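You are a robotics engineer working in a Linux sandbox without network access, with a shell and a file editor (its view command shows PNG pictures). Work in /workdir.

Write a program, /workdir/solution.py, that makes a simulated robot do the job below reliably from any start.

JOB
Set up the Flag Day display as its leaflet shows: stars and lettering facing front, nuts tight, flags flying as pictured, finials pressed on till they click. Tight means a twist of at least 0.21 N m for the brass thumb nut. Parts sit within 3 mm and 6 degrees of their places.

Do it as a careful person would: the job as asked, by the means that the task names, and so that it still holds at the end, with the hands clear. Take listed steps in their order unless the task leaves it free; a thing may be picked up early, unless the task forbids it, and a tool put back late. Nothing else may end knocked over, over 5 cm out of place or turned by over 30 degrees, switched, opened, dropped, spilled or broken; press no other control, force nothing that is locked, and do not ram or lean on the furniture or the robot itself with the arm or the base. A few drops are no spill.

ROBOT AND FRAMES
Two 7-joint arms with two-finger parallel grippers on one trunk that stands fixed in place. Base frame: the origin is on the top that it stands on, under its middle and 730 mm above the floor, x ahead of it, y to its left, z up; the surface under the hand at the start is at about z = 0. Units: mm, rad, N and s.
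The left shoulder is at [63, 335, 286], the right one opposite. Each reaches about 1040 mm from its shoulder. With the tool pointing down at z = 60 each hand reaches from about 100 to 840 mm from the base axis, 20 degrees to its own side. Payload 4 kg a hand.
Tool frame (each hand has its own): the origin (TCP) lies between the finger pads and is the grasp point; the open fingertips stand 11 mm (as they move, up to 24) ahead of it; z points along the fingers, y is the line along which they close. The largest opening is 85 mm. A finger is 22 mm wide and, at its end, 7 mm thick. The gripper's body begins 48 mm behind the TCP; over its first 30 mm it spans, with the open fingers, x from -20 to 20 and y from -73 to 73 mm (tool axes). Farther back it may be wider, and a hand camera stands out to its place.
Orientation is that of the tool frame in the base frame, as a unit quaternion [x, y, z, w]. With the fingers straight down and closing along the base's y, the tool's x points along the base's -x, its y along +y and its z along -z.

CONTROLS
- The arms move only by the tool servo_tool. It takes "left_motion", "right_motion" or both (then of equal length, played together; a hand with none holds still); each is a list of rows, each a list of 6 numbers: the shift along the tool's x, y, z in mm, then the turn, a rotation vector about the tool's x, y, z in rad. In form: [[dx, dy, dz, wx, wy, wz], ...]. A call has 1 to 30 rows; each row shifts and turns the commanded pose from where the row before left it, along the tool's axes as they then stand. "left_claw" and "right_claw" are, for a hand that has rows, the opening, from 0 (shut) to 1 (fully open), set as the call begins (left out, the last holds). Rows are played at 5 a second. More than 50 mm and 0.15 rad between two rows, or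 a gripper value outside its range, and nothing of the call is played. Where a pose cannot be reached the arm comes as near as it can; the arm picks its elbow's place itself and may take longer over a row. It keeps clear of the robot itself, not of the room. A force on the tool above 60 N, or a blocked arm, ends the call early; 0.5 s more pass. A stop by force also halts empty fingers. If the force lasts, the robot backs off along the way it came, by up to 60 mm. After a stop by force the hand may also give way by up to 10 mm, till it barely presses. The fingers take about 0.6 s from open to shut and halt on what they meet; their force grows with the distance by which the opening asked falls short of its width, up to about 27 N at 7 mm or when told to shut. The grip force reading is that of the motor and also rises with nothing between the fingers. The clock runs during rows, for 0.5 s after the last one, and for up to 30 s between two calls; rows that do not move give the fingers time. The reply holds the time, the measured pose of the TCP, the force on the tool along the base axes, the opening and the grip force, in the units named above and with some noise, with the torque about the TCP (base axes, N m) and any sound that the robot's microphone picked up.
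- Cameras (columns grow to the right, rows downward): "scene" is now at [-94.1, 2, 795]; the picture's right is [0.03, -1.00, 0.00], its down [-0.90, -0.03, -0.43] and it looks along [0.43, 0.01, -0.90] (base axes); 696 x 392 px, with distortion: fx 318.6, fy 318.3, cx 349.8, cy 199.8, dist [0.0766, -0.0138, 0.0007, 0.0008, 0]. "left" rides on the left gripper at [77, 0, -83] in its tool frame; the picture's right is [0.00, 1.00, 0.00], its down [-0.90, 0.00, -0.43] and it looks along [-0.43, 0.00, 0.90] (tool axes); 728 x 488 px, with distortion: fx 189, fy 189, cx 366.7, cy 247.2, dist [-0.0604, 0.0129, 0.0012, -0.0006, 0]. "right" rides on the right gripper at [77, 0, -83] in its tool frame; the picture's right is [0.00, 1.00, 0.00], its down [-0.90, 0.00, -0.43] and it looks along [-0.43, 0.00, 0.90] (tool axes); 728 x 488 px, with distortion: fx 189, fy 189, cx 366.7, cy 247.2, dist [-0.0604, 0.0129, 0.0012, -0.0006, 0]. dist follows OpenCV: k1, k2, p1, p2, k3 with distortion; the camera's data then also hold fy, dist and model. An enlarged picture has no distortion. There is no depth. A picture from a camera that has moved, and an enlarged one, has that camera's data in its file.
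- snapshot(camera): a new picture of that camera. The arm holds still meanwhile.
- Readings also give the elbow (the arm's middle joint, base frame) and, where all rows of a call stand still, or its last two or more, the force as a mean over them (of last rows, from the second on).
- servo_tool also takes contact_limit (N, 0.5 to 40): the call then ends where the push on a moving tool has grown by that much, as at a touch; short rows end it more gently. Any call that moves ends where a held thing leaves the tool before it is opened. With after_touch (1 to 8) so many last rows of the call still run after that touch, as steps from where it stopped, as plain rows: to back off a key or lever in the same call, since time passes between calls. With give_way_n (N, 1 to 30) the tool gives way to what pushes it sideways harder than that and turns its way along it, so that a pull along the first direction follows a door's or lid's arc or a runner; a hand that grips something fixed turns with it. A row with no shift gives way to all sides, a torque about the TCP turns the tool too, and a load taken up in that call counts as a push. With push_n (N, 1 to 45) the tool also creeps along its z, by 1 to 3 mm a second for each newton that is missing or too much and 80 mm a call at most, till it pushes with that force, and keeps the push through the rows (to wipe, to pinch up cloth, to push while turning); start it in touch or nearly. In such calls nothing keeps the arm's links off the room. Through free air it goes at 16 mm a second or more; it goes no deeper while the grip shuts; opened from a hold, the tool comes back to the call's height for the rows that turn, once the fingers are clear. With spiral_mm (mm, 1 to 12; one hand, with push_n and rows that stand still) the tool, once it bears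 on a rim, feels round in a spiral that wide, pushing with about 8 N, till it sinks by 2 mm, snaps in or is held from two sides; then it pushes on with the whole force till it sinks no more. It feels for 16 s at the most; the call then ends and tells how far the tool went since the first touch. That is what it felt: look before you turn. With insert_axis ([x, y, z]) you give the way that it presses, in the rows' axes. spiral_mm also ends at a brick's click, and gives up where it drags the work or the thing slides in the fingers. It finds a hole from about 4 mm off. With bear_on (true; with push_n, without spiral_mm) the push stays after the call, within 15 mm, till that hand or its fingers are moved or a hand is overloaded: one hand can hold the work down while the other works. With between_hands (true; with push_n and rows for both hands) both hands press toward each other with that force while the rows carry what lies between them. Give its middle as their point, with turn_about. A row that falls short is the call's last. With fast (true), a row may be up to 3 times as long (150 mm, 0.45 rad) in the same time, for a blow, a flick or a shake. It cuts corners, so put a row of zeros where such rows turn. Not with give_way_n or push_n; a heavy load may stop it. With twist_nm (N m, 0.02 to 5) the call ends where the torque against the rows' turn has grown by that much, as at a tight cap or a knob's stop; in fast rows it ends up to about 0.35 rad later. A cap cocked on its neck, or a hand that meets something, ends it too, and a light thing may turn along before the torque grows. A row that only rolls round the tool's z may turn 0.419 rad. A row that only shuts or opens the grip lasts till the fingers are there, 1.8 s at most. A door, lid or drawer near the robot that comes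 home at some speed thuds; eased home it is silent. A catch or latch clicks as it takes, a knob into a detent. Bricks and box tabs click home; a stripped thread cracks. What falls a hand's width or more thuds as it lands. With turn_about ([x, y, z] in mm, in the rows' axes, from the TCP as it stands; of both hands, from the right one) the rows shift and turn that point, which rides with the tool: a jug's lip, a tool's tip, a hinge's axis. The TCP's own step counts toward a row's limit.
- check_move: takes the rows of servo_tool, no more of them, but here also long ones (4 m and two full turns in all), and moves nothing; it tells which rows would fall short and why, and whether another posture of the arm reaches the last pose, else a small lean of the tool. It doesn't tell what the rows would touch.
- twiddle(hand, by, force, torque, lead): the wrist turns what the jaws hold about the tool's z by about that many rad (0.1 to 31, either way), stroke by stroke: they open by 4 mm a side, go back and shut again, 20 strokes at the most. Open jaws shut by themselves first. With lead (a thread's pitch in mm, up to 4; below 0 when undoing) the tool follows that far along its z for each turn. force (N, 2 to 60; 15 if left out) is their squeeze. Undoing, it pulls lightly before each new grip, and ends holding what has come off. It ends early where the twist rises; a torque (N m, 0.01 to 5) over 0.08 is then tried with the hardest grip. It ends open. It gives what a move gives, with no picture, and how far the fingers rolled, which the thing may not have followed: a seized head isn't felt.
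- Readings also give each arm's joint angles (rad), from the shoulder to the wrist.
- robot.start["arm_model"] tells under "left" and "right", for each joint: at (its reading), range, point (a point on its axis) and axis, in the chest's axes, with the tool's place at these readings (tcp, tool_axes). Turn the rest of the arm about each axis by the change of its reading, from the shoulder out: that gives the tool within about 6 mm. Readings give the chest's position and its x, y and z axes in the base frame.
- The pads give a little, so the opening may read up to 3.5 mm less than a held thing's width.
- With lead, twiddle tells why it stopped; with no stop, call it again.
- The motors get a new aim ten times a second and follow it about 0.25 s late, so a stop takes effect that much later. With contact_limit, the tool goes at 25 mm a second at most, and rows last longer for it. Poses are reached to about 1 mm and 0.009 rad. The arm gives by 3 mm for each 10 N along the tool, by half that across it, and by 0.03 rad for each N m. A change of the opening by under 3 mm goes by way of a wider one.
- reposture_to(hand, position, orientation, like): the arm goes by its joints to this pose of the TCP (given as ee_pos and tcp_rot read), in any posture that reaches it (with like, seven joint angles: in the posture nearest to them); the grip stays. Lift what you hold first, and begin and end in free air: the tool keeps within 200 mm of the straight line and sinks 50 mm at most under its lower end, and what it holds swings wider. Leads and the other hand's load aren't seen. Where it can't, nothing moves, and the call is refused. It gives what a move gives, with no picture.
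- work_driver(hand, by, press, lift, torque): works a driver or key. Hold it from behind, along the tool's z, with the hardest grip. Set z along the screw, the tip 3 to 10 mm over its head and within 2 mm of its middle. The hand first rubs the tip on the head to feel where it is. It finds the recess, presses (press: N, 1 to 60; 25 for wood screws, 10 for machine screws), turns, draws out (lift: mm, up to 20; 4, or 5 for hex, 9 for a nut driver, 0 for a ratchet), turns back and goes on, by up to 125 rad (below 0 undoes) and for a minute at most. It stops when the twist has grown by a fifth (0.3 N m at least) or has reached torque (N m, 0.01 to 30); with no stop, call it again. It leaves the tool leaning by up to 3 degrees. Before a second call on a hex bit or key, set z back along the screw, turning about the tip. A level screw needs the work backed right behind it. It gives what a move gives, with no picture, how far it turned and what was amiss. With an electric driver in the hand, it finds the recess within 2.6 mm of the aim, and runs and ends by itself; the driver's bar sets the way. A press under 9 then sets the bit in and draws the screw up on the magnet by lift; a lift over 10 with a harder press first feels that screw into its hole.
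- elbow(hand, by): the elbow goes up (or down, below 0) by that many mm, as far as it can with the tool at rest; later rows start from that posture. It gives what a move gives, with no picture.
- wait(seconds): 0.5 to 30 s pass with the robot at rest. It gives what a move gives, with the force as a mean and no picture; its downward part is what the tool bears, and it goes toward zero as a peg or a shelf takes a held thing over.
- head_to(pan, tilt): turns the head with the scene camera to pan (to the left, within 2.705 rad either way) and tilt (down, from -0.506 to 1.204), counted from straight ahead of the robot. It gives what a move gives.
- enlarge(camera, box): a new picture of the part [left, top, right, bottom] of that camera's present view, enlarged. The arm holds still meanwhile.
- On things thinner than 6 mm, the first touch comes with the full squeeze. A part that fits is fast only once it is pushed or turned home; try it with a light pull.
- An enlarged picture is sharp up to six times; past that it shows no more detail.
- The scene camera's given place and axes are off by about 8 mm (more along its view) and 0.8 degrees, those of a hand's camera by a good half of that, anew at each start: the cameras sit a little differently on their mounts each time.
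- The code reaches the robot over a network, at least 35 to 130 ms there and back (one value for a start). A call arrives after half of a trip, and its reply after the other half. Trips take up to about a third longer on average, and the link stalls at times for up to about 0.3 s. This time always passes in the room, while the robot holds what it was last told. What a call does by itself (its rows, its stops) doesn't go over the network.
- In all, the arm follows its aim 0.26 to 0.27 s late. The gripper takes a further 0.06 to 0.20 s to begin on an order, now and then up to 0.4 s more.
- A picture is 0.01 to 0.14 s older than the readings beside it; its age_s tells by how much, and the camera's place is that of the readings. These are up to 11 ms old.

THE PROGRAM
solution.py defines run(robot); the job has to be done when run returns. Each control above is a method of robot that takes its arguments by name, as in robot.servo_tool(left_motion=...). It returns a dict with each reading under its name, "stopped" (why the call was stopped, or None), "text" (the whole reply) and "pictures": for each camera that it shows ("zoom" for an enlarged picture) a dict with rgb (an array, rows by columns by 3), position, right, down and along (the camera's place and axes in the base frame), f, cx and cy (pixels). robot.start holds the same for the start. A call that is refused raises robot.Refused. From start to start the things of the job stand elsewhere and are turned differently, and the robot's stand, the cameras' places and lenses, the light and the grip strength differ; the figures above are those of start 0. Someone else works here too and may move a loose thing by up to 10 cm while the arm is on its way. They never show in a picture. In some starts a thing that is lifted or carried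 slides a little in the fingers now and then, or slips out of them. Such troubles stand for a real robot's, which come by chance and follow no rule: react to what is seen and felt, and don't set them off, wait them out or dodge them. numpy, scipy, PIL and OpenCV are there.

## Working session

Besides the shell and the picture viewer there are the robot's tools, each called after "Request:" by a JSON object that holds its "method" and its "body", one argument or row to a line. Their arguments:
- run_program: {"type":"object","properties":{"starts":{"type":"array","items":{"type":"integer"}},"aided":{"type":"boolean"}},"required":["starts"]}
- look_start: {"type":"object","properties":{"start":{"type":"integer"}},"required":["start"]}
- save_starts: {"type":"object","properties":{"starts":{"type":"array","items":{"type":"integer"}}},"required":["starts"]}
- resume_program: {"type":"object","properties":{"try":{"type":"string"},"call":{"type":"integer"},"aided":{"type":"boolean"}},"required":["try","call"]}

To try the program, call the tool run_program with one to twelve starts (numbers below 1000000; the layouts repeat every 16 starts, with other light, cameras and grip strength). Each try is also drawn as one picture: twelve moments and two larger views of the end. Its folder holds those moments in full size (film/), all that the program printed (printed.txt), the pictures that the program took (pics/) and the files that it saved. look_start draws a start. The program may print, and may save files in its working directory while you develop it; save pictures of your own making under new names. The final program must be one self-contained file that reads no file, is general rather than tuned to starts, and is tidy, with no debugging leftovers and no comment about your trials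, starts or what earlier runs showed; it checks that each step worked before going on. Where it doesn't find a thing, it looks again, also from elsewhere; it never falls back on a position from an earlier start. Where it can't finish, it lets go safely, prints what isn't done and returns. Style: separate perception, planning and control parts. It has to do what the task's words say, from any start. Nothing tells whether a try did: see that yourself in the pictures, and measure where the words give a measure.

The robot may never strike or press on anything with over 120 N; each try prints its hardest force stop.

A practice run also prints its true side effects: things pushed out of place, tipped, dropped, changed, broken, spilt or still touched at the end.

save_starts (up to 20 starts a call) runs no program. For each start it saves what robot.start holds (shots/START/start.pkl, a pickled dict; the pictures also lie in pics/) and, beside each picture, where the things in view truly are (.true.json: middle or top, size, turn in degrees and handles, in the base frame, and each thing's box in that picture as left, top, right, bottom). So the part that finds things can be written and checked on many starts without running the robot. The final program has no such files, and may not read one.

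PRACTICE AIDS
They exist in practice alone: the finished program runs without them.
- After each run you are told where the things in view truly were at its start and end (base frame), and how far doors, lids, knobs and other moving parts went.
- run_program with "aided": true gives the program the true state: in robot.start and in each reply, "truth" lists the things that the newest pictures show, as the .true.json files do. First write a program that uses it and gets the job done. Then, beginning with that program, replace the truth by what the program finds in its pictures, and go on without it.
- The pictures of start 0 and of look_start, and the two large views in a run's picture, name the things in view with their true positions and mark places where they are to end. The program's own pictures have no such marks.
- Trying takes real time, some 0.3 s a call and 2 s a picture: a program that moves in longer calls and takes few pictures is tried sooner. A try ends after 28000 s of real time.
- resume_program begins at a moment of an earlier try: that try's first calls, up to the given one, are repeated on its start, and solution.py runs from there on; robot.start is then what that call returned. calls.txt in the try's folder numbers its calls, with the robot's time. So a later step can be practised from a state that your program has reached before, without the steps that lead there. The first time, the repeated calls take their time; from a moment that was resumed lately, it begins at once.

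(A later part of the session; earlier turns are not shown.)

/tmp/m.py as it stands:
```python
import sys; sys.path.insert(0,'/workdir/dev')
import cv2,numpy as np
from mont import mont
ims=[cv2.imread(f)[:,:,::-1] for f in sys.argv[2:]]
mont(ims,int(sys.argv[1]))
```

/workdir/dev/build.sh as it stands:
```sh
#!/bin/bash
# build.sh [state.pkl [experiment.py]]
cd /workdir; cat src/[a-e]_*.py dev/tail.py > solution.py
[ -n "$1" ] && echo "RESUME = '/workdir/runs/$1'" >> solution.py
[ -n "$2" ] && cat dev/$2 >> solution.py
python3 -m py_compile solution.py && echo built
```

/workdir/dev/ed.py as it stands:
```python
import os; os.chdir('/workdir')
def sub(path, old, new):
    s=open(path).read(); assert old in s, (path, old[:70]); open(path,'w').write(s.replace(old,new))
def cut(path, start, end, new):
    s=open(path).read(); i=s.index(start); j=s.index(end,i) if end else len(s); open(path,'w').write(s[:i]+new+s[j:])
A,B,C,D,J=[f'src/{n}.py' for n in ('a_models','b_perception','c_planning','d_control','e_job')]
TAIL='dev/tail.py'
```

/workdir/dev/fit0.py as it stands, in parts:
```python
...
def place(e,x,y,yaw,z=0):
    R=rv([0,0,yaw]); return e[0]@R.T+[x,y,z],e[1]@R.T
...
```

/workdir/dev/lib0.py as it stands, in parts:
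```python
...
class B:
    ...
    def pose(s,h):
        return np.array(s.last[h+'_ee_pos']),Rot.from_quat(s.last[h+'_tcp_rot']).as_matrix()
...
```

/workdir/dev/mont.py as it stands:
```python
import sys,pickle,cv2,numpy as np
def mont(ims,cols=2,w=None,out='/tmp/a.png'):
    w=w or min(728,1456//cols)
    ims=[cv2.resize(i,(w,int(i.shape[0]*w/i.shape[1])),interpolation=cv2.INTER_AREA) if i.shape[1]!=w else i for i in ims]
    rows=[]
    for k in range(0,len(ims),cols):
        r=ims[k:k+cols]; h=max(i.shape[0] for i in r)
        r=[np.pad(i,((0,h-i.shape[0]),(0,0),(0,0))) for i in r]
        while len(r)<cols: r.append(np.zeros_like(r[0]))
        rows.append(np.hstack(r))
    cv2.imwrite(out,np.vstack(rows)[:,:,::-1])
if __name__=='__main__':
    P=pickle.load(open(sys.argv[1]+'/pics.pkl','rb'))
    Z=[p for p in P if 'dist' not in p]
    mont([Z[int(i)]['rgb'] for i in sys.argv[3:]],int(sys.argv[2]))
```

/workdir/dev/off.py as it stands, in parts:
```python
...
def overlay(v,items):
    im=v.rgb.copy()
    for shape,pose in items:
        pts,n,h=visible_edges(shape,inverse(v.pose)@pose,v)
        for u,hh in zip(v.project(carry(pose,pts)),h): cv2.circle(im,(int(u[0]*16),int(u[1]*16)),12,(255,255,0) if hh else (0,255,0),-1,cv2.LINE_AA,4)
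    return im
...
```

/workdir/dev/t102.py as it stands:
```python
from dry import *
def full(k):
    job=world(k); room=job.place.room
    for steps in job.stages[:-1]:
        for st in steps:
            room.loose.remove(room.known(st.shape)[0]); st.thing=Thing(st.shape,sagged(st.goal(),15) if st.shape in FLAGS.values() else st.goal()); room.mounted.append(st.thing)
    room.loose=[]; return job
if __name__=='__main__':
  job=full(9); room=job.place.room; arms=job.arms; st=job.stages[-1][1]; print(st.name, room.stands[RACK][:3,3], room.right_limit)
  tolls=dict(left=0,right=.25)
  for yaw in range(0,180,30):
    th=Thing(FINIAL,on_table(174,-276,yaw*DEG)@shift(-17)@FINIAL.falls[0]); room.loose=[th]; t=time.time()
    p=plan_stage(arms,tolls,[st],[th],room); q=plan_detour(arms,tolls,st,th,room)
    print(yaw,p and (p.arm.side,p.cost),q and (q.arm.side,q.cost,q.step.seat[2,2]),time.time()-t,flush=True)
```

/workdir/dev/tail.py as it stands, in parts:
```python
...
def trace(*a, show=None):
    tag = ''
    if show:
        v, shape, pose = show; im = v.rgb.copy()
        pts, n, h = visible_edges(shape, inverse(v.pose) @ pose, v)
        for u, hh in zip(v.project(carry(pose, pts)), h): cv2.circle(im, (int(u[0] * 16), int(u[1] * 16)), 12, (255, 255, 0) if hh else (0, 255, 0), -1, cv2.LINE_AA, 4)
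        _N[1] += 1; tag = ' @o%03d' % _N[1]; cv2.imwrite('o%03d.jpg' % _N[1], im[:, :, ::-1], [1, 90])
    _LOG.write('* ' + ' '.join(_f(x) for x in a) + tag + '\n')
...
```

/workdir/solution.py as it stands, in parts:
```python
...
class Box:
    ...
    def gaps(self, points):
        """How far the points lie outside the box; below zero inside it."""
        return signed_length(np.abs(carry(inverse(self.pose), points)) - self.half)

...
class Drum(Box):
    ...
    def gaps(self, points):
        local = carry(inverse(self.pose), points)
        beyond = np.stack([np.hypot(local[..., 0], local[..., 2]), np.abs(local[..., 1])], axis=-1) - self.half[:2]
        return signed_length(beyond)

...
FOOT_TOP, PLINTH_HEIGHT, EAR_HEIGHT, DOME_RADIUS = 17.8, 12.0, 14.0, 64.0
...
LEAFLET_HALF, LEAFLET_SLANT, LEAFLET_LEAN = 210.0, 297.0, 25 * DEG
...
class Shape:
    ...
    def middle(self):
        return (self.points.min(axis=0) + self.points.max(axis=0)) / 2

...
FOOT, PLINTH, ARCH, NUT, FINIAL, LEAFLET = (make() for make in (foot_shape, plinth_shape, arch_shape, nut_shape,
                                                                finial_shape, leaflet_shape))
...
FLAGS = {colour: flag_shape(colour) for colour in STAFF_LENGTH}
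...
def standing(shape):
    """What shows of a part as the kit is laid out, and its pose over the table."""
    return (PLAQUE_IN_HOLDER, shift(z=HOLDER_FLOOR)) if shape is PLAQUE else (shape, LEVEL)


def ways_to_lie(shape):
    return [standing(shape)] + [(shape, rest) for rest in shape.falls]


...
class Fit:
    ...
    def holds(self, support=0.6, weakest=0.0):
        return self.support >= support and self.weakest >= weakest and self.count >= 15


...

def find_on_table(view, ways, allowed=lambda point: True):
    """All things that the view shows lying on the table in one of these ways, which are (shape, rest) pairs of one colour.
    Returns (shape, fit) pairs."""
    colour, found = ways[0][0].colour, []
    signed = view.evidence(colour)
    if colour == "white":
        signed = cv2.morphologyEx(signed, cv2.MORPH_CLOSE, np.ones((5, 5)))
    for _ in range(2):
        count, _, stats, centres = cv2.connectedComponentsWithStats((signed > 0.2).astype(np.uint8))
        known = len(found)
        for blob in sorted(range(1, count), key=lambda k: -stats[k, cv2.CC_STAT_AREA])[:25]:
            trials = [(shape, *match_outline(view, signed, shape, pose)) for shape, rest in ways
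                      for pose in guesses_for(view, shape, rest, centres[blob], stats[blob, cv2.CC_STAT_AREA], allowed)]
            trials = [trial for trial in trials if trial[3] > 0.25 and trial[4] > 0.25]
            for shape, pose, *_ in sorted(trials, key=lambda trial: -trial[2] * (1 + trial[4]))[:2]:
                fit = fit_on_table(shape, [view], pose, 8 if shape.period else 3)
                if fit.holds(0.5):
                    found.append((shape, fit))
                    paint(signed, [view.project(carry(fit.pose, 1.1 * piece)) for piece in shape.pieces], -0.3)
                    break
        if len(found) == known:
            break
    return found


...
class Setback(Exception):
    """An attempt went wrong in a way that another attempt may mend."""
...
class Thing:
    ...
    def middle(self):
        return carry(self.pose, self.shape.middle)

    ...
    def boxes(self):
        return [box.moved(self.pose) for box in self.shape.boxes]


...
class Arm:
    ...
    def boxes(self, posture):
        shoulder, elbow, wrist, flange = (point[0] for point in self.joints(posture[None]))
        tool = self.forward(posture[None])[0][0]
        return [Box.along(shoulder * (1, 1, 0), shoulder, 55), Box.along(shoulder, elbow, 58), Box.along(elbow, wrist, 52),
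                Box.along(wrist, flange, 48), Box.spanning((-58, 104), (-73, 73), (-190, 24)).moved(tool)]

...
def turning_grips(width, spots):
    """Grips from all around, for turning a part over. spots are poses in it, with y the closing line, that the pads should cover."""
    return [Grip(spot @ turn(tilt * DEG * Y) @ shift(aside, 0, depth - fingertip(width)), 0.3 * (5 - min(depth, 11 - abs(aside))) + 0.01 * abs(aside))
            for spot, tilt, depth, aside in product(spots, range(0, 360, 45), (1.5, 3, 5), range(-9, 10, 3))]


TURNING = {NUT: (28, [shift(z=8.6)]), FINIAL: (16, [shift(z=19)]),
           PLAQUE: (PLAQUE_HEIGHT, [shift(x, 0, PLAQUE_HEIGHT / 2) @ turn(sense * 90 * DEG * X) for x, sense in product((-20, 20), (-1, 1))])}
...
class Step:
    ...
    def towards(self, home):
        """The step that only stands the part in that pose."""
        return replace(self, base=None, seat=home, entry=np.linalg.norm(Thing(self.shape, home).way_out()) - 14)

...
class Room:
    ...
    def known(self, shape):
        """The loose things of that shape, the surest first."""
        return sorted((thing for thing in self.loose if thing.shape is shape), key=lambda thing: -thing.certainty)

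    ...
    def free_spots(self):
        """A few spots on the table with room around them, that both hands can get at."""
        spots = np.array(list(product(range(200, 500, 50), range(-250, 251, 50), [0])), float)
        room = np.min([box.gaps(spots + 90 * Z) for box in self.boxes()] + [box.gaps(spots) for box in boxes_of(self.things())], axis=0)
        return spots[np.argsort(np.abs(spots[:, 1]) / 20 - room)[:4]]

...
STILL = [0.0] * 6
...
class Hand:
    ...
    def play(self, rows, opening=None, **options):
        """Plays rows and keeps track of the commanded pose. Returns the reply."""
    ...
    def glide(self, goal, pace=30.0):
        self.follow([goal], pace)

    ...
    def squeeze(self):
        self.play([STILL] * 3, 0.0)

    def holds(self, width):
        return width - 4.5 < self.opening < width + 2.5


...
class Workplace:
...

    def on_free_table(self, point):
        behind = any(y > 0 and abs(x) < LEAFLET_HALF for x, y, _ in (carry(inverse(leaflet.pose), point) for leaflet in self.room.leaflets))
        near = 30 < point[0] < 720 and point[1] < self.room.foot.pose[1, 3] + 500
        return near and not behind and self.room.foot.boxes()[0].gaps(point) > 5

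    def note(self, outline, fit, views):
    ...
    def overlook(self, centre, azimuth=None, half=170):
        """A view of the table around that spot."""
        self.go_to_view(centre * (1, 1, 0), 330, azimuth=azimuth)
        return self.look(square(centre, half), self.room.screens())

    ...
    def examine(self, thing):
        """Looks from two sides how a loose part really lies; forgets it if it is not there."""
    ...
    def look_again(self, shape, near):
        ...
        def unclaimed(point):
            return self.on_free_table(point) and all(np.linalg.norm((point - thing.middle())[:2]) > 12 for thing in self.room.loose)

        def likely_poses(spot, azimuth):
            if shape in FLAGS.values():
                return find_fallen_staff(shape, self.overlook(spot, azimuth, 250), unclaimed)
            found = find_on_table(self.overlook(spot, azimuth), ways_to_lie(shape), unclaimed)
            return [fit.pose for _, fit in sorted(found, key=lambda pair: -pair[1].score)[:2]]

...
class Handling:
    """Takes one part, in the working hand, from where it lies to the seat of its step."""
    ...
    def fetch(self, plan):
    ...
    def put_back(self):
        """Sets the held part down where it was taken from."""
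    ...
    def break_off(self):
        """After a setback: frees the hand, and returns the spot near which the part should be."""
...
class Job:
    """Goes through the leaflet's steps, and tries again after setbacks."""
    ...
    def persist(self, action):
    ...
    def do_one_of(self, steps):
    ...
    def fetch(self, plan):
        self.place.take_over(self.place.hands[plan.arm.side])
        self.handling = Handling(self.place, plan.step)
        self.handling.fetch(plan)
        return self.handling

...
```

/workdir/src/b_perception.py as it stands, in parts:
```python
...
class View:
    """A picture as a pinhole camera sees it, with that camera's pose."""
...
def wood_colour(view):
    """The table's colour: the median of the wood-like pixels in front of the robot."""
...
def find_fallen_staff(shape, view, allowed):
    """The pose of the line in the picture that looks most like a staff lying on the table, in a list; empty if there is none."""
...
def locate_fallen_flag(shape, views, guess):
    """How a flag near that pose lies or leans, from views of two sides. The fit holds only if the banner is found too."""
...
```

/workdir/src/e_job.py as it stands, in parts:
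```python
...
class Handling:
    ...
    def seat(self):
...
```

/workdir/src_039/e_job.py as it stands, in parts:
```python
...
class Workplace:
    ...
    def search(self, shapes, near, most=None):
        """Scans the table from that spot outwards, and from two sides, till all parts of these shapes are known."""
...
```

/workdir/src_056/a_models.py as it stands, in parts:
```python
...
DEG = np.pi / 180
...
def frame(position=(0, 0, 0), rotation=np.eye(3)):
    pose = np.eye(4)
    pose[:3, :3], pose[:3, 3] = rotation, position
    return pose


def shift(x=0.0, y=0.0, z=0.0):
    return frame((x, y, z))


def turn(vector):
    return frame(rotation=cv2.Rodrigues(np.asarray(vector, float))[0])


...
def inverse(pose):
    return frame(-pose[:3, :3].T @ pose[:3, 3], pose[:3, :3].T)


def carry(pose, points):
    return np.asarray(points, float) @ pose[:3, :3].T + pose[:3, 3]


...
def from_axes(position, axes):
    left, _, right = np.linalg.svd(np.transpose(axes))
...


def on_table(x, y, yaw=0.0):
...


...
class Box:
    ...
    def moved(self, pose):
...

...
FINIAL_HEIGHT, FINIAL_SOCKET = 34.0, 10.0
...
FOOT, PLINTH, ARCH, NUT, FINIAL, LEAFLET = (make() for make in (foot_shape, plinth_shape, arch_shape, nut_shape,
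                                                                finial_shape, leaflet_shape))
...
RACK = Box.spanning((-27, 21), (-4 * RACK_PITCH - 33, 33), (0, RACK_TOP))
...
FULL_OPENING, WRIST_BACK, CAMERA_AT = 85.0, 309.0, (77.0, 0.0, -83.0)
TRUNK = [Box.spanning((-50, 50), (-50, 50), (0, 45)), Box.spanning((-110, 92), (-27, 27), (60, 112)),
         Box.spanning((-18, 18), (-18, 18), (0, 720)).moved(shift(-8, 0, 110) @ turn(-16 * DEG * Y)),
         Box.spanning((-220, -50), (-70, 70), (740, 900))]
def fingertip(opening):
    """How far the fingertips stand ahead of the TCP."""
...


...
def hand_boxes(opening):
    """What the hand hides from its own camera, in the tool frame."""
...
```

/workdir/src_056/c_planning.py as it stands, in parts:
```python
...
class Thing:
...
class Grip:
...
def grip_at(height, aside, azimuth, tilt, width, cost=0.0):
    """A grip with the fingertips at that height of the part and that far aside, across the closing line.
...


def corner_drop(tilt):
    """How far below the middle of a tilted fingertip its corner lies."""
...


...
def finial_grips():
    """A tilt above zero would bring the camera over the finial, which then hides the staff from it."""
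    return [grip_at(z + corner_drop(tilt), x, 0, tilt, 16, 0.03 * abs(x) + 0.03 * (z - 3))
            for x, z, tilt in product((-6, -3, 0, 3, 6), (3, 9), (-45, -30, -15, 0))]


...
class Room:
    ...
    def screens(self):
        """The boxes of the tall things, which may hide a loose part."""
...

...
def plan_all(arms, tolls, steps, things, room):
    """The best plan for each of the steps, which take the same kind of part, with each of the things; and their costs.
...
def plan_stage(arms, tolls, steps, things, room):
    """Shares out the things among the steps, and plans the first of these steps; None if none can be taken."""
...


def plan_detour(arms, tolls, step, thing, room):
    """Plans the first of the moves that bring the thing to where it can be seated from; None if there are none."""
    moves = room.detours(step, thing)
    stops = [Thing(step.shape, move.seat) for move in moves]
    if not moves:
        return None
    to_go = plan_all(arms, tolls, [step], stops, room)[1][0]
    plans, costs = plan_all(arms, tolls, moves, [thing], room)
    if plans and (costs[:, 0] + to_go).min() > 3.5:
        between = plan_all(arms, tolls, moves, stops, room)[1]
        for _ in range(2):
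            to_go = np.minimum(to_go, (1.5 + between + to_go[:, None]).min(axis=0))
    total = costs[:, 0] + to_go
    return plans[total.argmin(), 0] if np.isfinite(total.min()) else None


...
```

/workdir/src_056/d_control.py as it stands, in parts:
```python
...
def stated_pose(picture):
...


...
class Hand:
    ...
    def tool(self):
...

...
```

```bash
cd /workdir/runs; python3 - <<'E'
import glob,re
for f in sorted(glob.glob('0[3-5]*/log.txt')):
    L=open(f).read().split('\n')
    for i,l in enumerate(L):
        m=re.match(r'\* pick finial.*?<(\S+) (\S+) (\S+) \|',l)
        if m and float(m[3])>3 and float(m[3])<12:
            pl=([x for x in L[:i] if x.startswith('* plan')] or [''])[-1]
            g=re.search(r'(left|right) [\d.]+ <.*?>',pl)
            print(f[:13],g and g[0],'|',l[l.index('<'):][:110])
            for x in L[i+1:i+4]: print('      ',x[:150])
E
```

```text
034_start7/lo right 1.77 <-18.17 0.00 34.59 | 180.00 30.00 180.00> | <205.01 -379.89 7.50 | -84.61 74.94 132.40> fit[sup 0.34/0.24 n 34 v [1.27 6.44 0.  ] mr [  0.    0.  234.6] s
       * SETBACK the part for the finial of the white flag is not where it was
       388 servo {claw: 0.39} 2r0 r t916 p[148.1 -438.1 52.9] F[-0.1 -0.1 0.9] w32.6 g0 
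       389 servo {lim: 10.0} 9r[32.96 -10.35 -20.16] r t918 p[147.9 -438.2 93.9] F[0.7 -0.1 0.3] w32.6 g0 
034_start7/lo left 0.85 <-23.22 0.00 26.58 | 180.00 45.00 180.00> | <493.33 -246.99 7.50 | -84.61 74.94 -18.79> fit[sup 0.96/0.85 n 104 v [-0.55  1.75  0.  ] mr [ 0.   0.  21.7] 
       521 servo {lim: 6.0} 12r[-0.45 2.08 53.81] l t1229 p[497.2 -218.7 30.6] F[0.7 0.2 0.7] w29.0 g0 
       522 servo {claw: 0.0} 3r0 l t1231 p[497.3 -218.6 30.7] F[0.2 0.4 0.3] w15.5 g44 
       523 servo  3r[9.32 -3.62 -9.8] l t1232 p[496.9 -219.7 45.1] F[-0.3 0.9 -0.2] w15.5 g44 
034_start7/lo right 2.70 <-23.22 0.00 26.58 | 180.00 45.00 180.00> | <208.76 -365.06 7.50 | 87.20 59.97 40.68> fit[sup 0.96/0.88 n 110 v [-0.39 -0.63  0.  ] mr [ 0.   0.  45.5] sd
       555 servo {lim: 6.0} 12r[-1.25 1.07 54.67] r t1338 p[219.3 -396.1 31.2] F[-0.1 -0.4 0.4] w27.9 g0  row 12 (right) TOUCH
       * SETBACK the fingers met something on their way to the part for the finial of the white flag
       556 servo {claw: 0.39} 2r0 r t1340 p[219.2 -395.9 31.6] F[0.0 0.6 2.3] w33.1 g0 
034_start7/lo right 3.30 <-23.22 0.00 26.58 | 180.00 45.00 180.00> | <208.87 -365.80 7.50 | 87.20 59.97 42.28> fit[sup 0.96/0.86 n 108 v [-0.55 -0.35  0.  ] mr [ 0.   0.  18.4] sd
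       573 servo {lim: 6.0} 12r[-0.22 0.13 54.89] r t1413 p[219.1 -395.0 31.1] F[-0.7 0.1 -0.4] w27.9 g0  row 12 (right) TOUCH
       574 servo {claw: 0.0} 3r0 r t1414 p[219.2 -395.5 31.6] F[0.0 -1.0 2.1] w0.1 g36 
       * SETBACK the fingers missed the part for the finial of the white flag
035_start105/ right 1.73 <-23.22 0.00 26.58 | 180.00 45.00 180.00> | <442.93 109.53 7.50 | 84.61 74.94 35.97> fit[sup 0.96/0.95 n 104 v [ 0.78 -0.03  0.  ] mr [ 0.   0.  -4.5] sd 
       405 servo {lim: 6.0} 12r[-0.42 0.36 54.74] r t956 p[455.0 85.7 30.9] F[0.2 0.0 0.2] w27.9 g0 
       406 servo {claw: 0.0} 3r0 r t958 p[455.5 86.8 32.4] F[0.5 0.9 3.2] w11.4 g42 
       * SETBACK the fingers missed the part for the finial of the left blue flag
035_start105/ right 1.72 <-23.22 0.00 26.58 | 180.00 45.00 180.00> | <445.19 110.11 7.50 | 84.61 74.94 35.90> fit[sup 0.95/0.85 n 103 v [ 0.72 -0.3   0.  ] mr [ 0.   0.  -8.4] sd 
       417 servo {lim: 6.0} 12r[-0.44 -0.01 54.58] r t989 p[458.0 86.1 29.6] F[-0.2 0.7 0.4] w27.9 g0 
       418 servo {claw: 0.0} 3r0 r t990 p[458.0 86.1 29.6] F[1.3 0.6 -0.2] w15.6 g43 
       419 servo  3r[9.32 3.62 -9.8] r t991 p[458.2 86.3 44.4] F[0.2 -0.1 0.2] w15.6 g43 
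035_start105/ left 1.25 <17.22 0.00 26.58 | 180.00 -45.00 180.00> | <115.43 -96.90 7.50 | 0.00 -88.60 33.27> fit[sup 0.46/0.07 n 38 v [0.59 0.3  0.  ] mr [  0.    0.  -60.4] sd [
       * SETBACK the part for the finial of the left blue flag is not where it was
       523 servo {claw: 0.38} 2r0 l t1227 p[62.3 -131.8 65.1] F[0.1 -0.3 -0.2] w32.6 g0 
       524 servo {lim: 10.0} 9r[-27.58 0.0 -28.97] l t1229 p[61.9 -132.3 104.9] F[-0.7 -0.3 0.6] w32.6 g0 
035_start105/ left 0.92 <23.22 0.00 26.58 | 180.00 -45.00 180.00> | <111.47 -92.49 7.50 | -84.61 -74.94 129.72> fit[sup 0.94/0.87 n 76 v [ 0.42 -1.75  0.  ] mr [0.  0.  4.9] sd [
       534 servo {lim: 6.0} 12r[1.03 -1.67 54.64] l t1258 p[89.2 -108.6 30.0] F[1.4 -0.2 0.2] w28.1 g0 
       535 servo {claw: 0.0} 3r0 l t1259 p[89.1 -108.6 30.0] F[0.2 -0.4 0.7] w16.0 g43 
       536 servo  3r[-9.32 -3.62 -9.8] l t1260 p[89.9 -108.9 44.9] F[-0.1 0.2 0.1] w16.0 g43 
035_start105/ left 0.92 <23.22 0.00 26.58 | 180.00 -45.00 180.00> | <111.89 -94.24 7.50 | -84.61 -74.94 130.00> fit[sup 0.92/0.85 n 73 v [3.22 6.31 0.  ] mr [ 0.   0.  40.5] sd [
       688 servo {lim: 6.0} 13r[-4.64 0.24 59.33] l t1561 p[93.0 -103.2 30.9] F[0.4 -0.1 -0.1] w28.6 g0 
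       689 servo {claw: 0.0} 3r0 l t1563 p[92.3 -103.6 31.7] F[-1.4 -0.2 3.1] w14.8 g43 
       690 servo  3r[-9.32 -3.62 -9.8] l t1564 p[92.7 -103.1 44.1] F[-0.6 -0.4 0.3] w14.8 g43 
035_start105/ left 1.65 <-23.22 0.00 26.58 | 180.00 45.00 180.00> | <164.29 -1.62 7.50 | 84.61 74.94 43.26> fit[sup 0.95/0.78 n 109 v [-0.43 -0.24  0.  ] mr [ 0.   0.  -1.9] sd [
       703 servo {lim: 6.0} 13r[0.23 -0.53 55.02] l t1600 p[179.6 -23.6 30.1] F[-0.9 -0.4 -0.2] w27.6 g0 
       704 servo {claw: 0.0} 3r0 l t1602 p[179.8 -23.9 31.0] F[0.4 0.2 2.5] w13.1 g43 
       705 servo  3r[9.32 3.62 -9.8] l t1603 p[179.8 -24.0 44.8] F[-0.1 0.9 0.7] w13.1 g43 
035_start105/ right 1.01 <23.22 0.00 26.58 | 180.00 -45.00 180.00> | <418.48 325.41 7.50 | 84.61 -74.94 -66.48> fit[sup 0.94/0.89 n 77 v [-7.62  5.91  0.  ] mr [  0.    0.  213.2]
       * SETBACK the part for the finial of the left blue flag is not where it was
       746 servo {claw: 0.39} 2r0 r t1692 p[362.1 289.8 68.4] F[-0.4 -0.4 0.1] w33.0 g0 
       747 servo {lim: 10.0} 9r[-26.62 10.35 -28.0] r t1695 p[362.4 289.8 109.2] F[-0.8 0.7 -0.8] w33.0 g0 
035_start106/ right 1.32 <23.22 0.00 26.58 | 180.00 -45.00 180.00> | <464.74 169.64 7.50 | 84.61 -74.94 0.16> fit[sup 0.79/0.33 n 65 v [ 0.65 -1.39  0.  ] mr [  0.   0. -16.] sd [
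       566 servo {lim: 6.0} 12r[1.06 -0.1 53.95] r t1320 p[467.7 141.9 30.8] F[-0.5 0.9 0.8] w27.3 g0 
       567 servo {claw: 0.0} 3r0 r t1322 p[467.9 141.7 30.8] F[0.1 0.2 0.0] w15.4 g44 
       568 servo  3r[-9.32 3.62 -9.8] r t1323 p[468.3 141.7 45.7] F[0.4 -0.8 0.0] w15.4 g44 
040_start2/lo left 0.79 <-15.17 0.00 28.59 | 180.00 30.00 180.00> | <195.48 175.79 7.50 | -0.00 88.60 -93.75> fit[sup 1.00/1.00 n 103 v [ 0.35 -0.25  0.  ] mr [ 0.   0.  17.9] sd
       575 servo {lim: 6.0} 12r[-0.12 1.25 54.8] l t1631 p[194.1 147.2 24.0] F[-0.5 1.1 -0.7] w28.7 g0 
       576 servo {claw: 0.0} 3r0 l t1632 p[194.1 147.2 24.0] F[0.3 0.6 0.9] w15.9 g33 
       577 servo  3r[11.95 0.0 -7.29] l t1633 p[193.9 146.6 37.9] F[0.2 -0.4 -0.5] w15.9 g32 
040_start9/lo right 0.80 <-17.22 0.00 26.58 | 180.00 45.00 180.00> | <121.94 -80.11 6.98 | 1.30 87.87 40.70> fit[sup 0.98/0.89 n 105 v [-0.45  0.53  0.  ] mr [ 0.   0.  -0.1] sd [
       765 servo {lim: 6.0} 13r[0.02 0.63 55.01] r t1596 p[141.1 -62.9 24.9] F[0.4 -0.2 1.0] w28.4 g0 
       766 servo {claw: 0.0} 3r0 r t1597 p[141.1 -62.8 25.3] F[-0.4 0.6 2.0] w15.6 g26 
       767 servo  3r[9.52 0.01 -10.26] r t1598 p[141.0 -63.6 39.2] F[-0.1 0.0 -1.0] w15.6 g27 
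041_start135/ left 1.07 <-20.22 0.00 26.58 | 180.00 45.00 180.00> | <496.81 -43.19 6.46 | 24.97 87.37 73.40> fit[sup 0.95/0.75 n 105 v [ 0.33 -0.67  0.  ] mr [ 0.   0.  -0.5] sd 
       435 servo {lim: 6.0} 13r[0.2 -0.79 55.18] l t993 p[514.5 -24.9 27.5] F[-1.4 0.0 -0.1] w27.6 g0 
       436 servo {claw: 0.0} 3r0 l t994 p[514.5 -24.9 27.5] F[-0.3 -0.5 0.2] w15.8 g28 
       437 servo  3r[9.48 0.27 -10.3] l t996 p[514.6 -25.1 41.8] F[-0.3 -0.1 -0.4] w15.8 g28 
041_start135/ right 1.26 <-23.22 0.00 26.58 | 180.00 45.00 180.00> | <487.90 -449.37 7.50 | 84.61 74.94 -8.62> fit[sup 0.92/0.67 n 99 v [-0.18  0.12  0.  ] mr [0.  0.  2.6] sd [0.
       481 servo {lim: 6.0} 13r[0.07 -0.07 55.04] r t1105 p[481.0 -475.2 29.8] F[-0.4 0.0 0.5] w28.3 g0 
       482 servo {claw: 0.0} 3r0 r t1106 p[481.0 -475.7 30.1] F[0.4 0.7 -0.2] w15.9 g27 
       483 servo  3r[9.32 3.62 -9.8] r t1108 p[481.1 -474.5 43.9] F[0.2 0.1 0.9] w15.9 g28 
053_start159/ left 0.87 <-23.22 0.00 26.58 | 180.00 45.00 180.00> | <224.09 -9.14 7.50 | -84.61 74.94 117.43> fit[sup 0.98/0.95 n 108 v [-0.15 -0.71  0.  ] mr [  0.    0.  -12.8]
       598 servo {lim: 6.0} 12r[-0.38 0.05 54.62] l t1388 p[202.4 -24.3 31.1] F[0.3 0.4 0.2] w28.0 g0 
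       599 servo {claw: 0.0} 3r0 l t1390 p[202.5 -24.2 32.2] F[1.1 1.0 2.8] w12.2 g37 
       600 servo  3r[9.32 -3.62 -9.8] l t1391 p[202.7 -24.4 45.6] F[-0.4 0.7 0.0] w12.2 g37 
053_start159/ left 1.03 <-23.22 0.00 26.58 | 180.00 45.00 180.00> | <225.30 -5.14 6.97 | -81.43 70.55 117.32> fit[sup 0.97/0.95 n 107 v [-0.16 -0.19  0.  ] mr [0.  0.  3.1] sd [0
       620 servo {lim: 6.0} 12r[-0.07 0.24 54.83] l t1434 p[203.8 -20.4 30.9] F[-0.6 0.0 -0.4] w27.9 g0 
       621 servo {claw: 0.0} 3r0 l t1436 p[204.4 -22.2 35.8] F[0.9 -2.4 10.2] w0.0 g30 
       * SETBACK the fingers missed the part for the finial of the white flag
053_start159/ left 1.24 <-20.22 0.00 26.58 | 180.00 45.00 180.00> | <222.02 -0.50 7.50 | -84.61 74.94 114.89> fit[sup 0.98/0.95 n 110 v [-0.26 -0.77  0.  ] mr [0.  0.  2.1] sd [0
       640 servo {lim: 6.0} 12r[-0.22 0.71 54.53] l t1480 p[199.2 -15.6 28.7] F[-1.9 0.4 3.1] w28.4 g0 
       641 servo {claw: 0.0} 3r0 l t1481 p[199.6 -14.6 27.8] F[1.2 0.6 1.6] w15.5 g37 
       642 servo  3r[9.32 -3.62 -9.8] l t1482 p[199.2 -15.1 41.2] F[-0.3 0.0 1.1] w15.5 g37 
```

```bash
cd /workdir/dev; python3 - <<'E'
from ed import *
sub(C,'''    """A tilt above zero would bring the camera over the finial, which then hides the staff from it."""
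    return [grip_at(z + corner_drop(tilt), x, 0, tilt, 16, 0.03 * abs(x) + 0.03 * (z - 3))
            for x, z, tilt in product((-6, -3, 0, 3, 6), (3, 9), (-45, -30, -15, 0))]
''','''    """The pads reach well past the finial's axis, or it would be squeezed out.
    A tilt above zero would bring the camera over the finial, which then hides the staff from it."""
    return [grip_at(z + corner_drop(tilt), x, 0, tilt, 16, 0.03 * abs(x) + 0.03 * (z - 3) + 0.2 * (reach < 4))
            for x, z, tilt in product((-6, -3, 0, 3, 6), (3, 9), (-45, -30, -15, 0)) if (reach := x + corner_drop(90 + tilt)) > 2.9]


def endwise_grips():
    """On a lying finial's base and point, for when there is no room for a finger at its side."""
    return [Grip(frame(FINIAL.middle) @ turn(sense * 90 * DEG * X) @ shift(aside, 0, 5 - fingertip(FINIAL_HEIGHT)), 0.5 + (aside / 8) ** 2)
            for sense, aside in product((-1, 1), range(-8, 9, 2))]
''')
sub(C,'''    if plans and (costs[:, 0] + to_go).min() > 3.5:''','''    if step.shape is FINIAL and costs.min() > 1.5:
        endwise = [replace(move, width=FINIAL_HEIGHT, grips=endwise_grips()) for move in moves]
        plans, costs = min((plans, costs), plan_all(arms, tolls, endwise, [thing], room), key=lambda option: option[1].min())
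    if plans and (costs[:, 0] + to_go).min() > 3.5:''')
E
grep -h '^\* plan finial' ../runs/05[03]_start*/log.txt | grep -o '<[^>]*>' | grep ' 180.00>' | sort | uniq -c | sort -rn | head -20
cat > t104.py <<'E'
from t102 import *
job=full(9); room=job.place.room; arms=job.arms; st=job.stages[-1][1]; rack=room.stands[RACK]; foot=room.foot.pose
tolls=dict(left=0,right=.25)
cases=[('rack end',rack@shift(0,-257-5.5)),('rack end',rack@shift(0,-257-5.5)@turn(np.pi*Z)),('rack side',rack@shift(-27-5.5,-100)@turn(90*DEG*Z)),('rack far side',rack@shift(21+5.5,-100)@turn(90*DEG*Z)),
 ('foot front',foot@shift(30,-55-8)),('foot side',foot@shift(125+8,0)@turn(90*DEG*Z)),('foot back',foot@shift(-90,55+8)),('free',on_table(160,-231,42*DEG))]
for name,P in cases[int(sys.argv[1])::2]:
    th=Thing(FINIAL,P@shift(-17)@FINIAL.falls[0]); room.loose=[th]; t=time.time()
    p=plan_stage(arms,tolls,[st],[th],room); q=None if p else plan_detour(arms,tolls,st,th,room)
    print(name,P[:2,3],p and (p.arm.side,round(p.cost,2),p.grip.tool[:3,3]),q and (q.arm.side,round(q.cost,2),q.step.width,round(q.grip.cost,2),round(q.step.seat[2,2],2)),'%.0fs'%(time.time()-t),flush=True)
E
python3 t104.py 0 & python3 t104.py 1; wait
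```

```text
     39 <-0.00 0.00 27.35 | 180.00 0.00 180.00>
     37 <-6.30 0.00 28.85 | 180.00 15.00 180.00>
     10 <-3.30 0.00 28.85 | 180.00 15.00 180.00>
      5 <-18.17 0.00 28.59 | 180.00 30.00 180.00>
      4 <3.00 0.00 27.35 | 180.00 0.00 180.00>
      2 <-23.22 0.00 26.58 | 180.00 45.00 180.00>
      2 <-12.30 0.00 28.85 | 180.00 15.00 180.00>
      2 <-12.17 0.00 34.59 | 180.00 30.00 180.00>
      2 <-0.30 0.00 28.85 | 180.00 15.00 180.00>
      1 <-6.30 0.00 34.85 | 180.00 15.00 180.00>
      1 <-6.17 0.00 34.59 | 180.00 30.00 180.00>
      1 <-20.22 0.00 26.58 | 180.00 45.00 180.00>
      1 <-15.17 0.00 28.59 | 180.00 30.00 180.00>
      1 <-12.17 0.00 28.59 | 180.00 30.00 180.00>
      1 <-0.00 0.00 33.35 | 180.00 0.00 180.00>
rack end [ 170.72 -295.78] None None 8s
rack end [ 170.72 -295.78] None None 8s
rack far side [ 330.98 -333.55] None ('left', np.float64(2.41), 34.0, 1.06, np.float64(0.02)) 9s
foot side [ 362.68 -164.98] None None 8s
free [ 160. -231.] ('left', np.float64(1.44), array([-20.22,   0.  ,  26.58])) None 0s
rack side [ 335.09 -274.69] None ('left', np.float64(2.66), 34.0, 1.5, np.float64(0.02)) 54s
foot front [301.49 -60.9 ] None ('left', np.float64(1.48), 34.0, 1.06, np.float64(0.02)) 9s
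foot back [429.56  56.89] None None 8s
```

```bash
cd /workdir/dev; cat > t105.py <<'E'
from t102 import *
d='/workdir/runs/056_start166/pics/'
p=pic(d+sorted(f for f in __import__('os').listdir(d) if f.endswith('left.png'))[1][:-4]); wood=wood_colour(View(p,stated_pose(p)))
M=frame(CAMERA_AT, np.array([[0,1,0],[-0.9,0,-0.433],[-0.433,0,0.9]]).T); M=from_axes(M[:3,3],M[:3,:3].T)
job=full(6); room=job.place.room; st=job.stages[-2][1]; room.mounted.remove(st.thing); st.thing=None; sh=st.shape
def V(n):
    p=pic(d+n+'_zoom'); v=View(p,stated_pose(p)); v.wood=wood; v.tool=v.pose@inverse(M); v.screens=[b.moved(v.tool) for b in hand_boxes(85)]+TRUNK+room.columns+room.screens(); return v
G.trace=lambda *a,**k: print('   ',a)
vs={n:V(n) for n in ('395','398','401','403','406','409')}; ims=[]
for o,a,b in (('395','398','401'),('403','406','409')):
    g=find_fallen_staff(sh,vs[o],job.place.on_free_table); print(o,[ (carry(x,sh.middle),x[:3,2]) for x in g])
    for views in ([vs[a],vs[b]],[vs[o],vs[a],vs[b]]):
        f=locate_fallen_flag(sh,views,g[0]); print(len(views),f.support,f.count,f.total,carry(f.pose,sh.middle),f.pose[:3,2],f.pose[:3,0])
    ims+=[overlay(vs[n],[(sh,f.pose)]) for n in (o,a,b)]
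for i,im in enumerate(ims): cv2.imwrite('/tmp/i%d.png'%i,im[:,:,::-1])
pickle.dump(f.pose,open('/tmp/f166.pkl','wb'))
E
python3 t105.py; python3 /tmp/m.py 3 /tmp/i[0-5].png
```

```text
395 [(array([  98.91, -290.9 ,    4.  ]), array([ 0.41, -0.91, -0.  ]))]
    ('banner', np.float64(0.628803779118926))
2 0.7604166666666666 73 96 [  93.4  -291.96   -9.78] [ 0.55 -0.81  0.2 ] [0.8  0.58 0.17]
    ('banner', np.float64(0.885436749847485))
3 0.8045112781954887 107 133 [  94.44 -293.15   -9.02] [ 0.44 -0.9   0.03] [0.85 0.43 0.32]
403 [(array([  98.56, -290.89,    4.  ]), array([ 0.42, -0.91,  0.  ]))]
    ('banner', np.float64(0.09647492606474971))
2 0.0 0 35 [  32.8  -277.17  -71.02] [0.34 0.56 0.75] [-0.53 -0.55  0.65]
    ('banner', np.float64(0.296104371919542))
3 0.0 0 139 [ 100.29 -297.98    3.26] [ 0.34 -0.91 -0.23] [ 0.81  0.4  -0.42]
```

View /tmp/a.png

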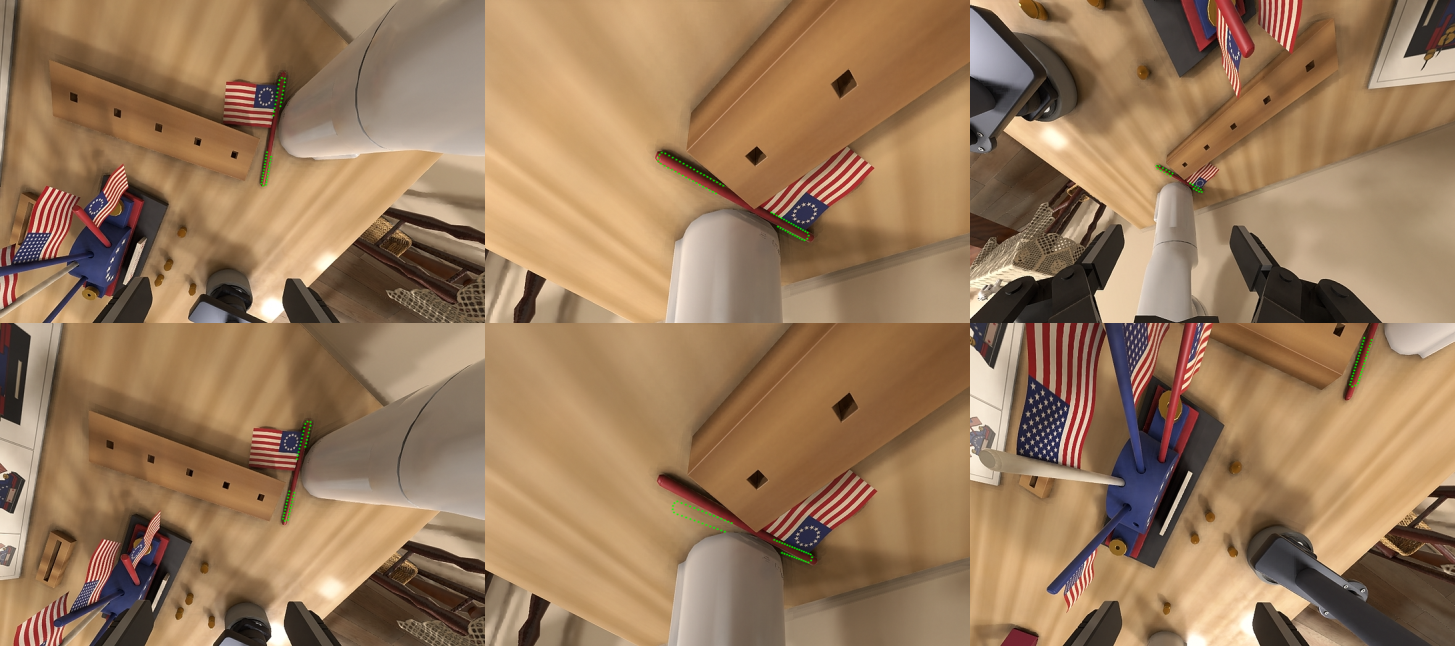

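```bash
cd /workdir/dev; python3 - <<'E'
from ed import *
sub(J,'''    def on_free_table(self, point):
        behind = any(y > 0 and abs(x) < LEAFLET_HALF for x, y, _ in (carry(inverse(leaflet.pose), point) for leaflet in self.room.leaflets))
        near = 30 < point[0] < 720 and point[1] < self.room.foot.pose[1, 3] + 500
        return near and not behind and self.room.foot.boxes()[0].gaps(point) > 5
''','''    def in_work_area(self, point):
        behind = any(y > 0 and abs(x) < LEAFLET_HALF for x, y, _ in (carry(inverse(leaflet.pose), point) for leaflet in self.room.leaflets))
        return 30 < point[0] < 720 and point[1] < self.room.foot.pose[1, 3] + 500 and not behind

    def on_free_table(self, point):
        return self.in_work_area(point) and self.room.foot.boxes()[0].gaps(point) > 5
''')
sub(J,'''            return self.on_free_table(point) and all(np.linalg.norm((point - thing.middle())[:2]) > 12 for thing in self.room.loose)
''','''            inside = self.on_free_table(point) if shape in FLAGS.values() else self.in_work_area(point)
            return inside and all(np.linalg.norm((point - thing.middle())[:2]) > 12 for thing in self.room.loose)
''')
sub(J,'''            found = find_on_table(self.overlook(spot, azimuth), ways_to_lie(shape), unclaimed)
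''','''            found = find_on_table(self.overlook(spot, azimuth), ways_to_lie(shape), unclaimed, 0.2 if shape in (PLINTH, ARCH) else 0.5)
''')
sub(B,'''def find_on_table(view, ways, allowed=lambda point: True):''','''def find_on_table(view, ways, allowed=lambda point: True, support=0.5):''')
sub(B,'''                if fit.holds(0.5):
                    found.append''','''                if fit.holds(support):
                    found.append''')
sub(A,'''    return [standing(shape)] + [(shape, rest) for rest in shape.falls]
''','''    on_the_foot = [shift(z=FOOT_TOP)] if shape in (PLINTH, ARCH) else []
    return [standing(shape)] + [(shape, rest) for rest in shape.falls + on_the_foot]
''')
E
cat > x8.py <<'E'
HD = {}
_hover = Handling.hover
def _hover_drop(self, tried=None):
    _hover(self, tried)
    if self.step.name in HD:
        dx, dy, up, yaw = HD.pop(self.step.name); h = self.hand; trace('TEST DROP', dx, dy, up, yaw)
        h.glide(shift(dx, dy, up) @ h.aim @ turn(yaw * Z)); h.play([STILL] * 3, self.step.width + 10); h.squeeze(); h.load = None
        raise Setback('test drop')
Handling.hover = _hover_drop
_real_run = _run
def _run(robot):
    if 'truth' not in robot.start: return _real_run(robot)
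    Job.SETBACKS = 4
    job = Job(robot); P = job.place; room = P.room; job.persist(P.survey); job.foot.thing = room.foot
    rng = np.random.default_rng(int(abs(job.foot.thing.pose[1, 3]) // 5) + int(job.foot.thing.pose[0, 3] // 5))
    def one(steps, drop=False):
        if drop: HD[steps[0].name] = (rng.uniform(-25, 25), rng.uniform(-25, 25), rng.uniform(0, 30), rng.uniform(-0.3, 0.3))
        try:
            while todo := [s for s in steps if s.thing is None]: job.persist(lambda: job.do_one_of(todo))
            print('ok', steps[0].name); return True
        except (Setback, DeadEnd) as e: trace('STOPPED', e); print('FAILED', steps[0].name, e)
    S = job.stages
    try:
        st = S[-1][0]; th = room.known(FINIAL)[0]; spot = room.free_spots()[0]
        def move(th, rest, width, grips):
            moves = [replace(st.towards(on_table(spot[0], spot[1], yaw) @ rest), width=width, grips=grips) for yaw in np.arange(4) * np.pi / 2]
            plans, costs = plan_all(job.arms, job.tolls(), moves, [th], room); plan = plans[costs[:, 0].argmin(), 0]
            H = job.fetch(plan); H.source, H.taken_at = replace(plan.thing, pose=plan.step.seat, outline=None), None
            H.put_back(); job.handling = None; P.examine(room.loose[-1]); return room.loose[-1]
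        th = move(th, FINIAL.falls[0], 16, turning_grips(*TURNING[FINIAL]))
        th = move(th, FINIAL.falls[0], FINIAL_HEIGHT, [g for g in endwise_grips() if abs(g.cost - 1.06) < 0.01])
        th = move(th, FINIAL.falls[0], FINIAL_HEIGHT, [g for g in endwise_grips() if abs(g.cost - 1.5) < 0.01])
        print('endwise ok')
    except Setback as e:
        trace('SETBACK', e); print('finial', e)
        if job.handling: job.handling.break_off(); job.handling = None
    one(S[0], True) and one(S[1], True)
E
./build.sh; cat x8.py >> ../solution.py
```

```text
built
```

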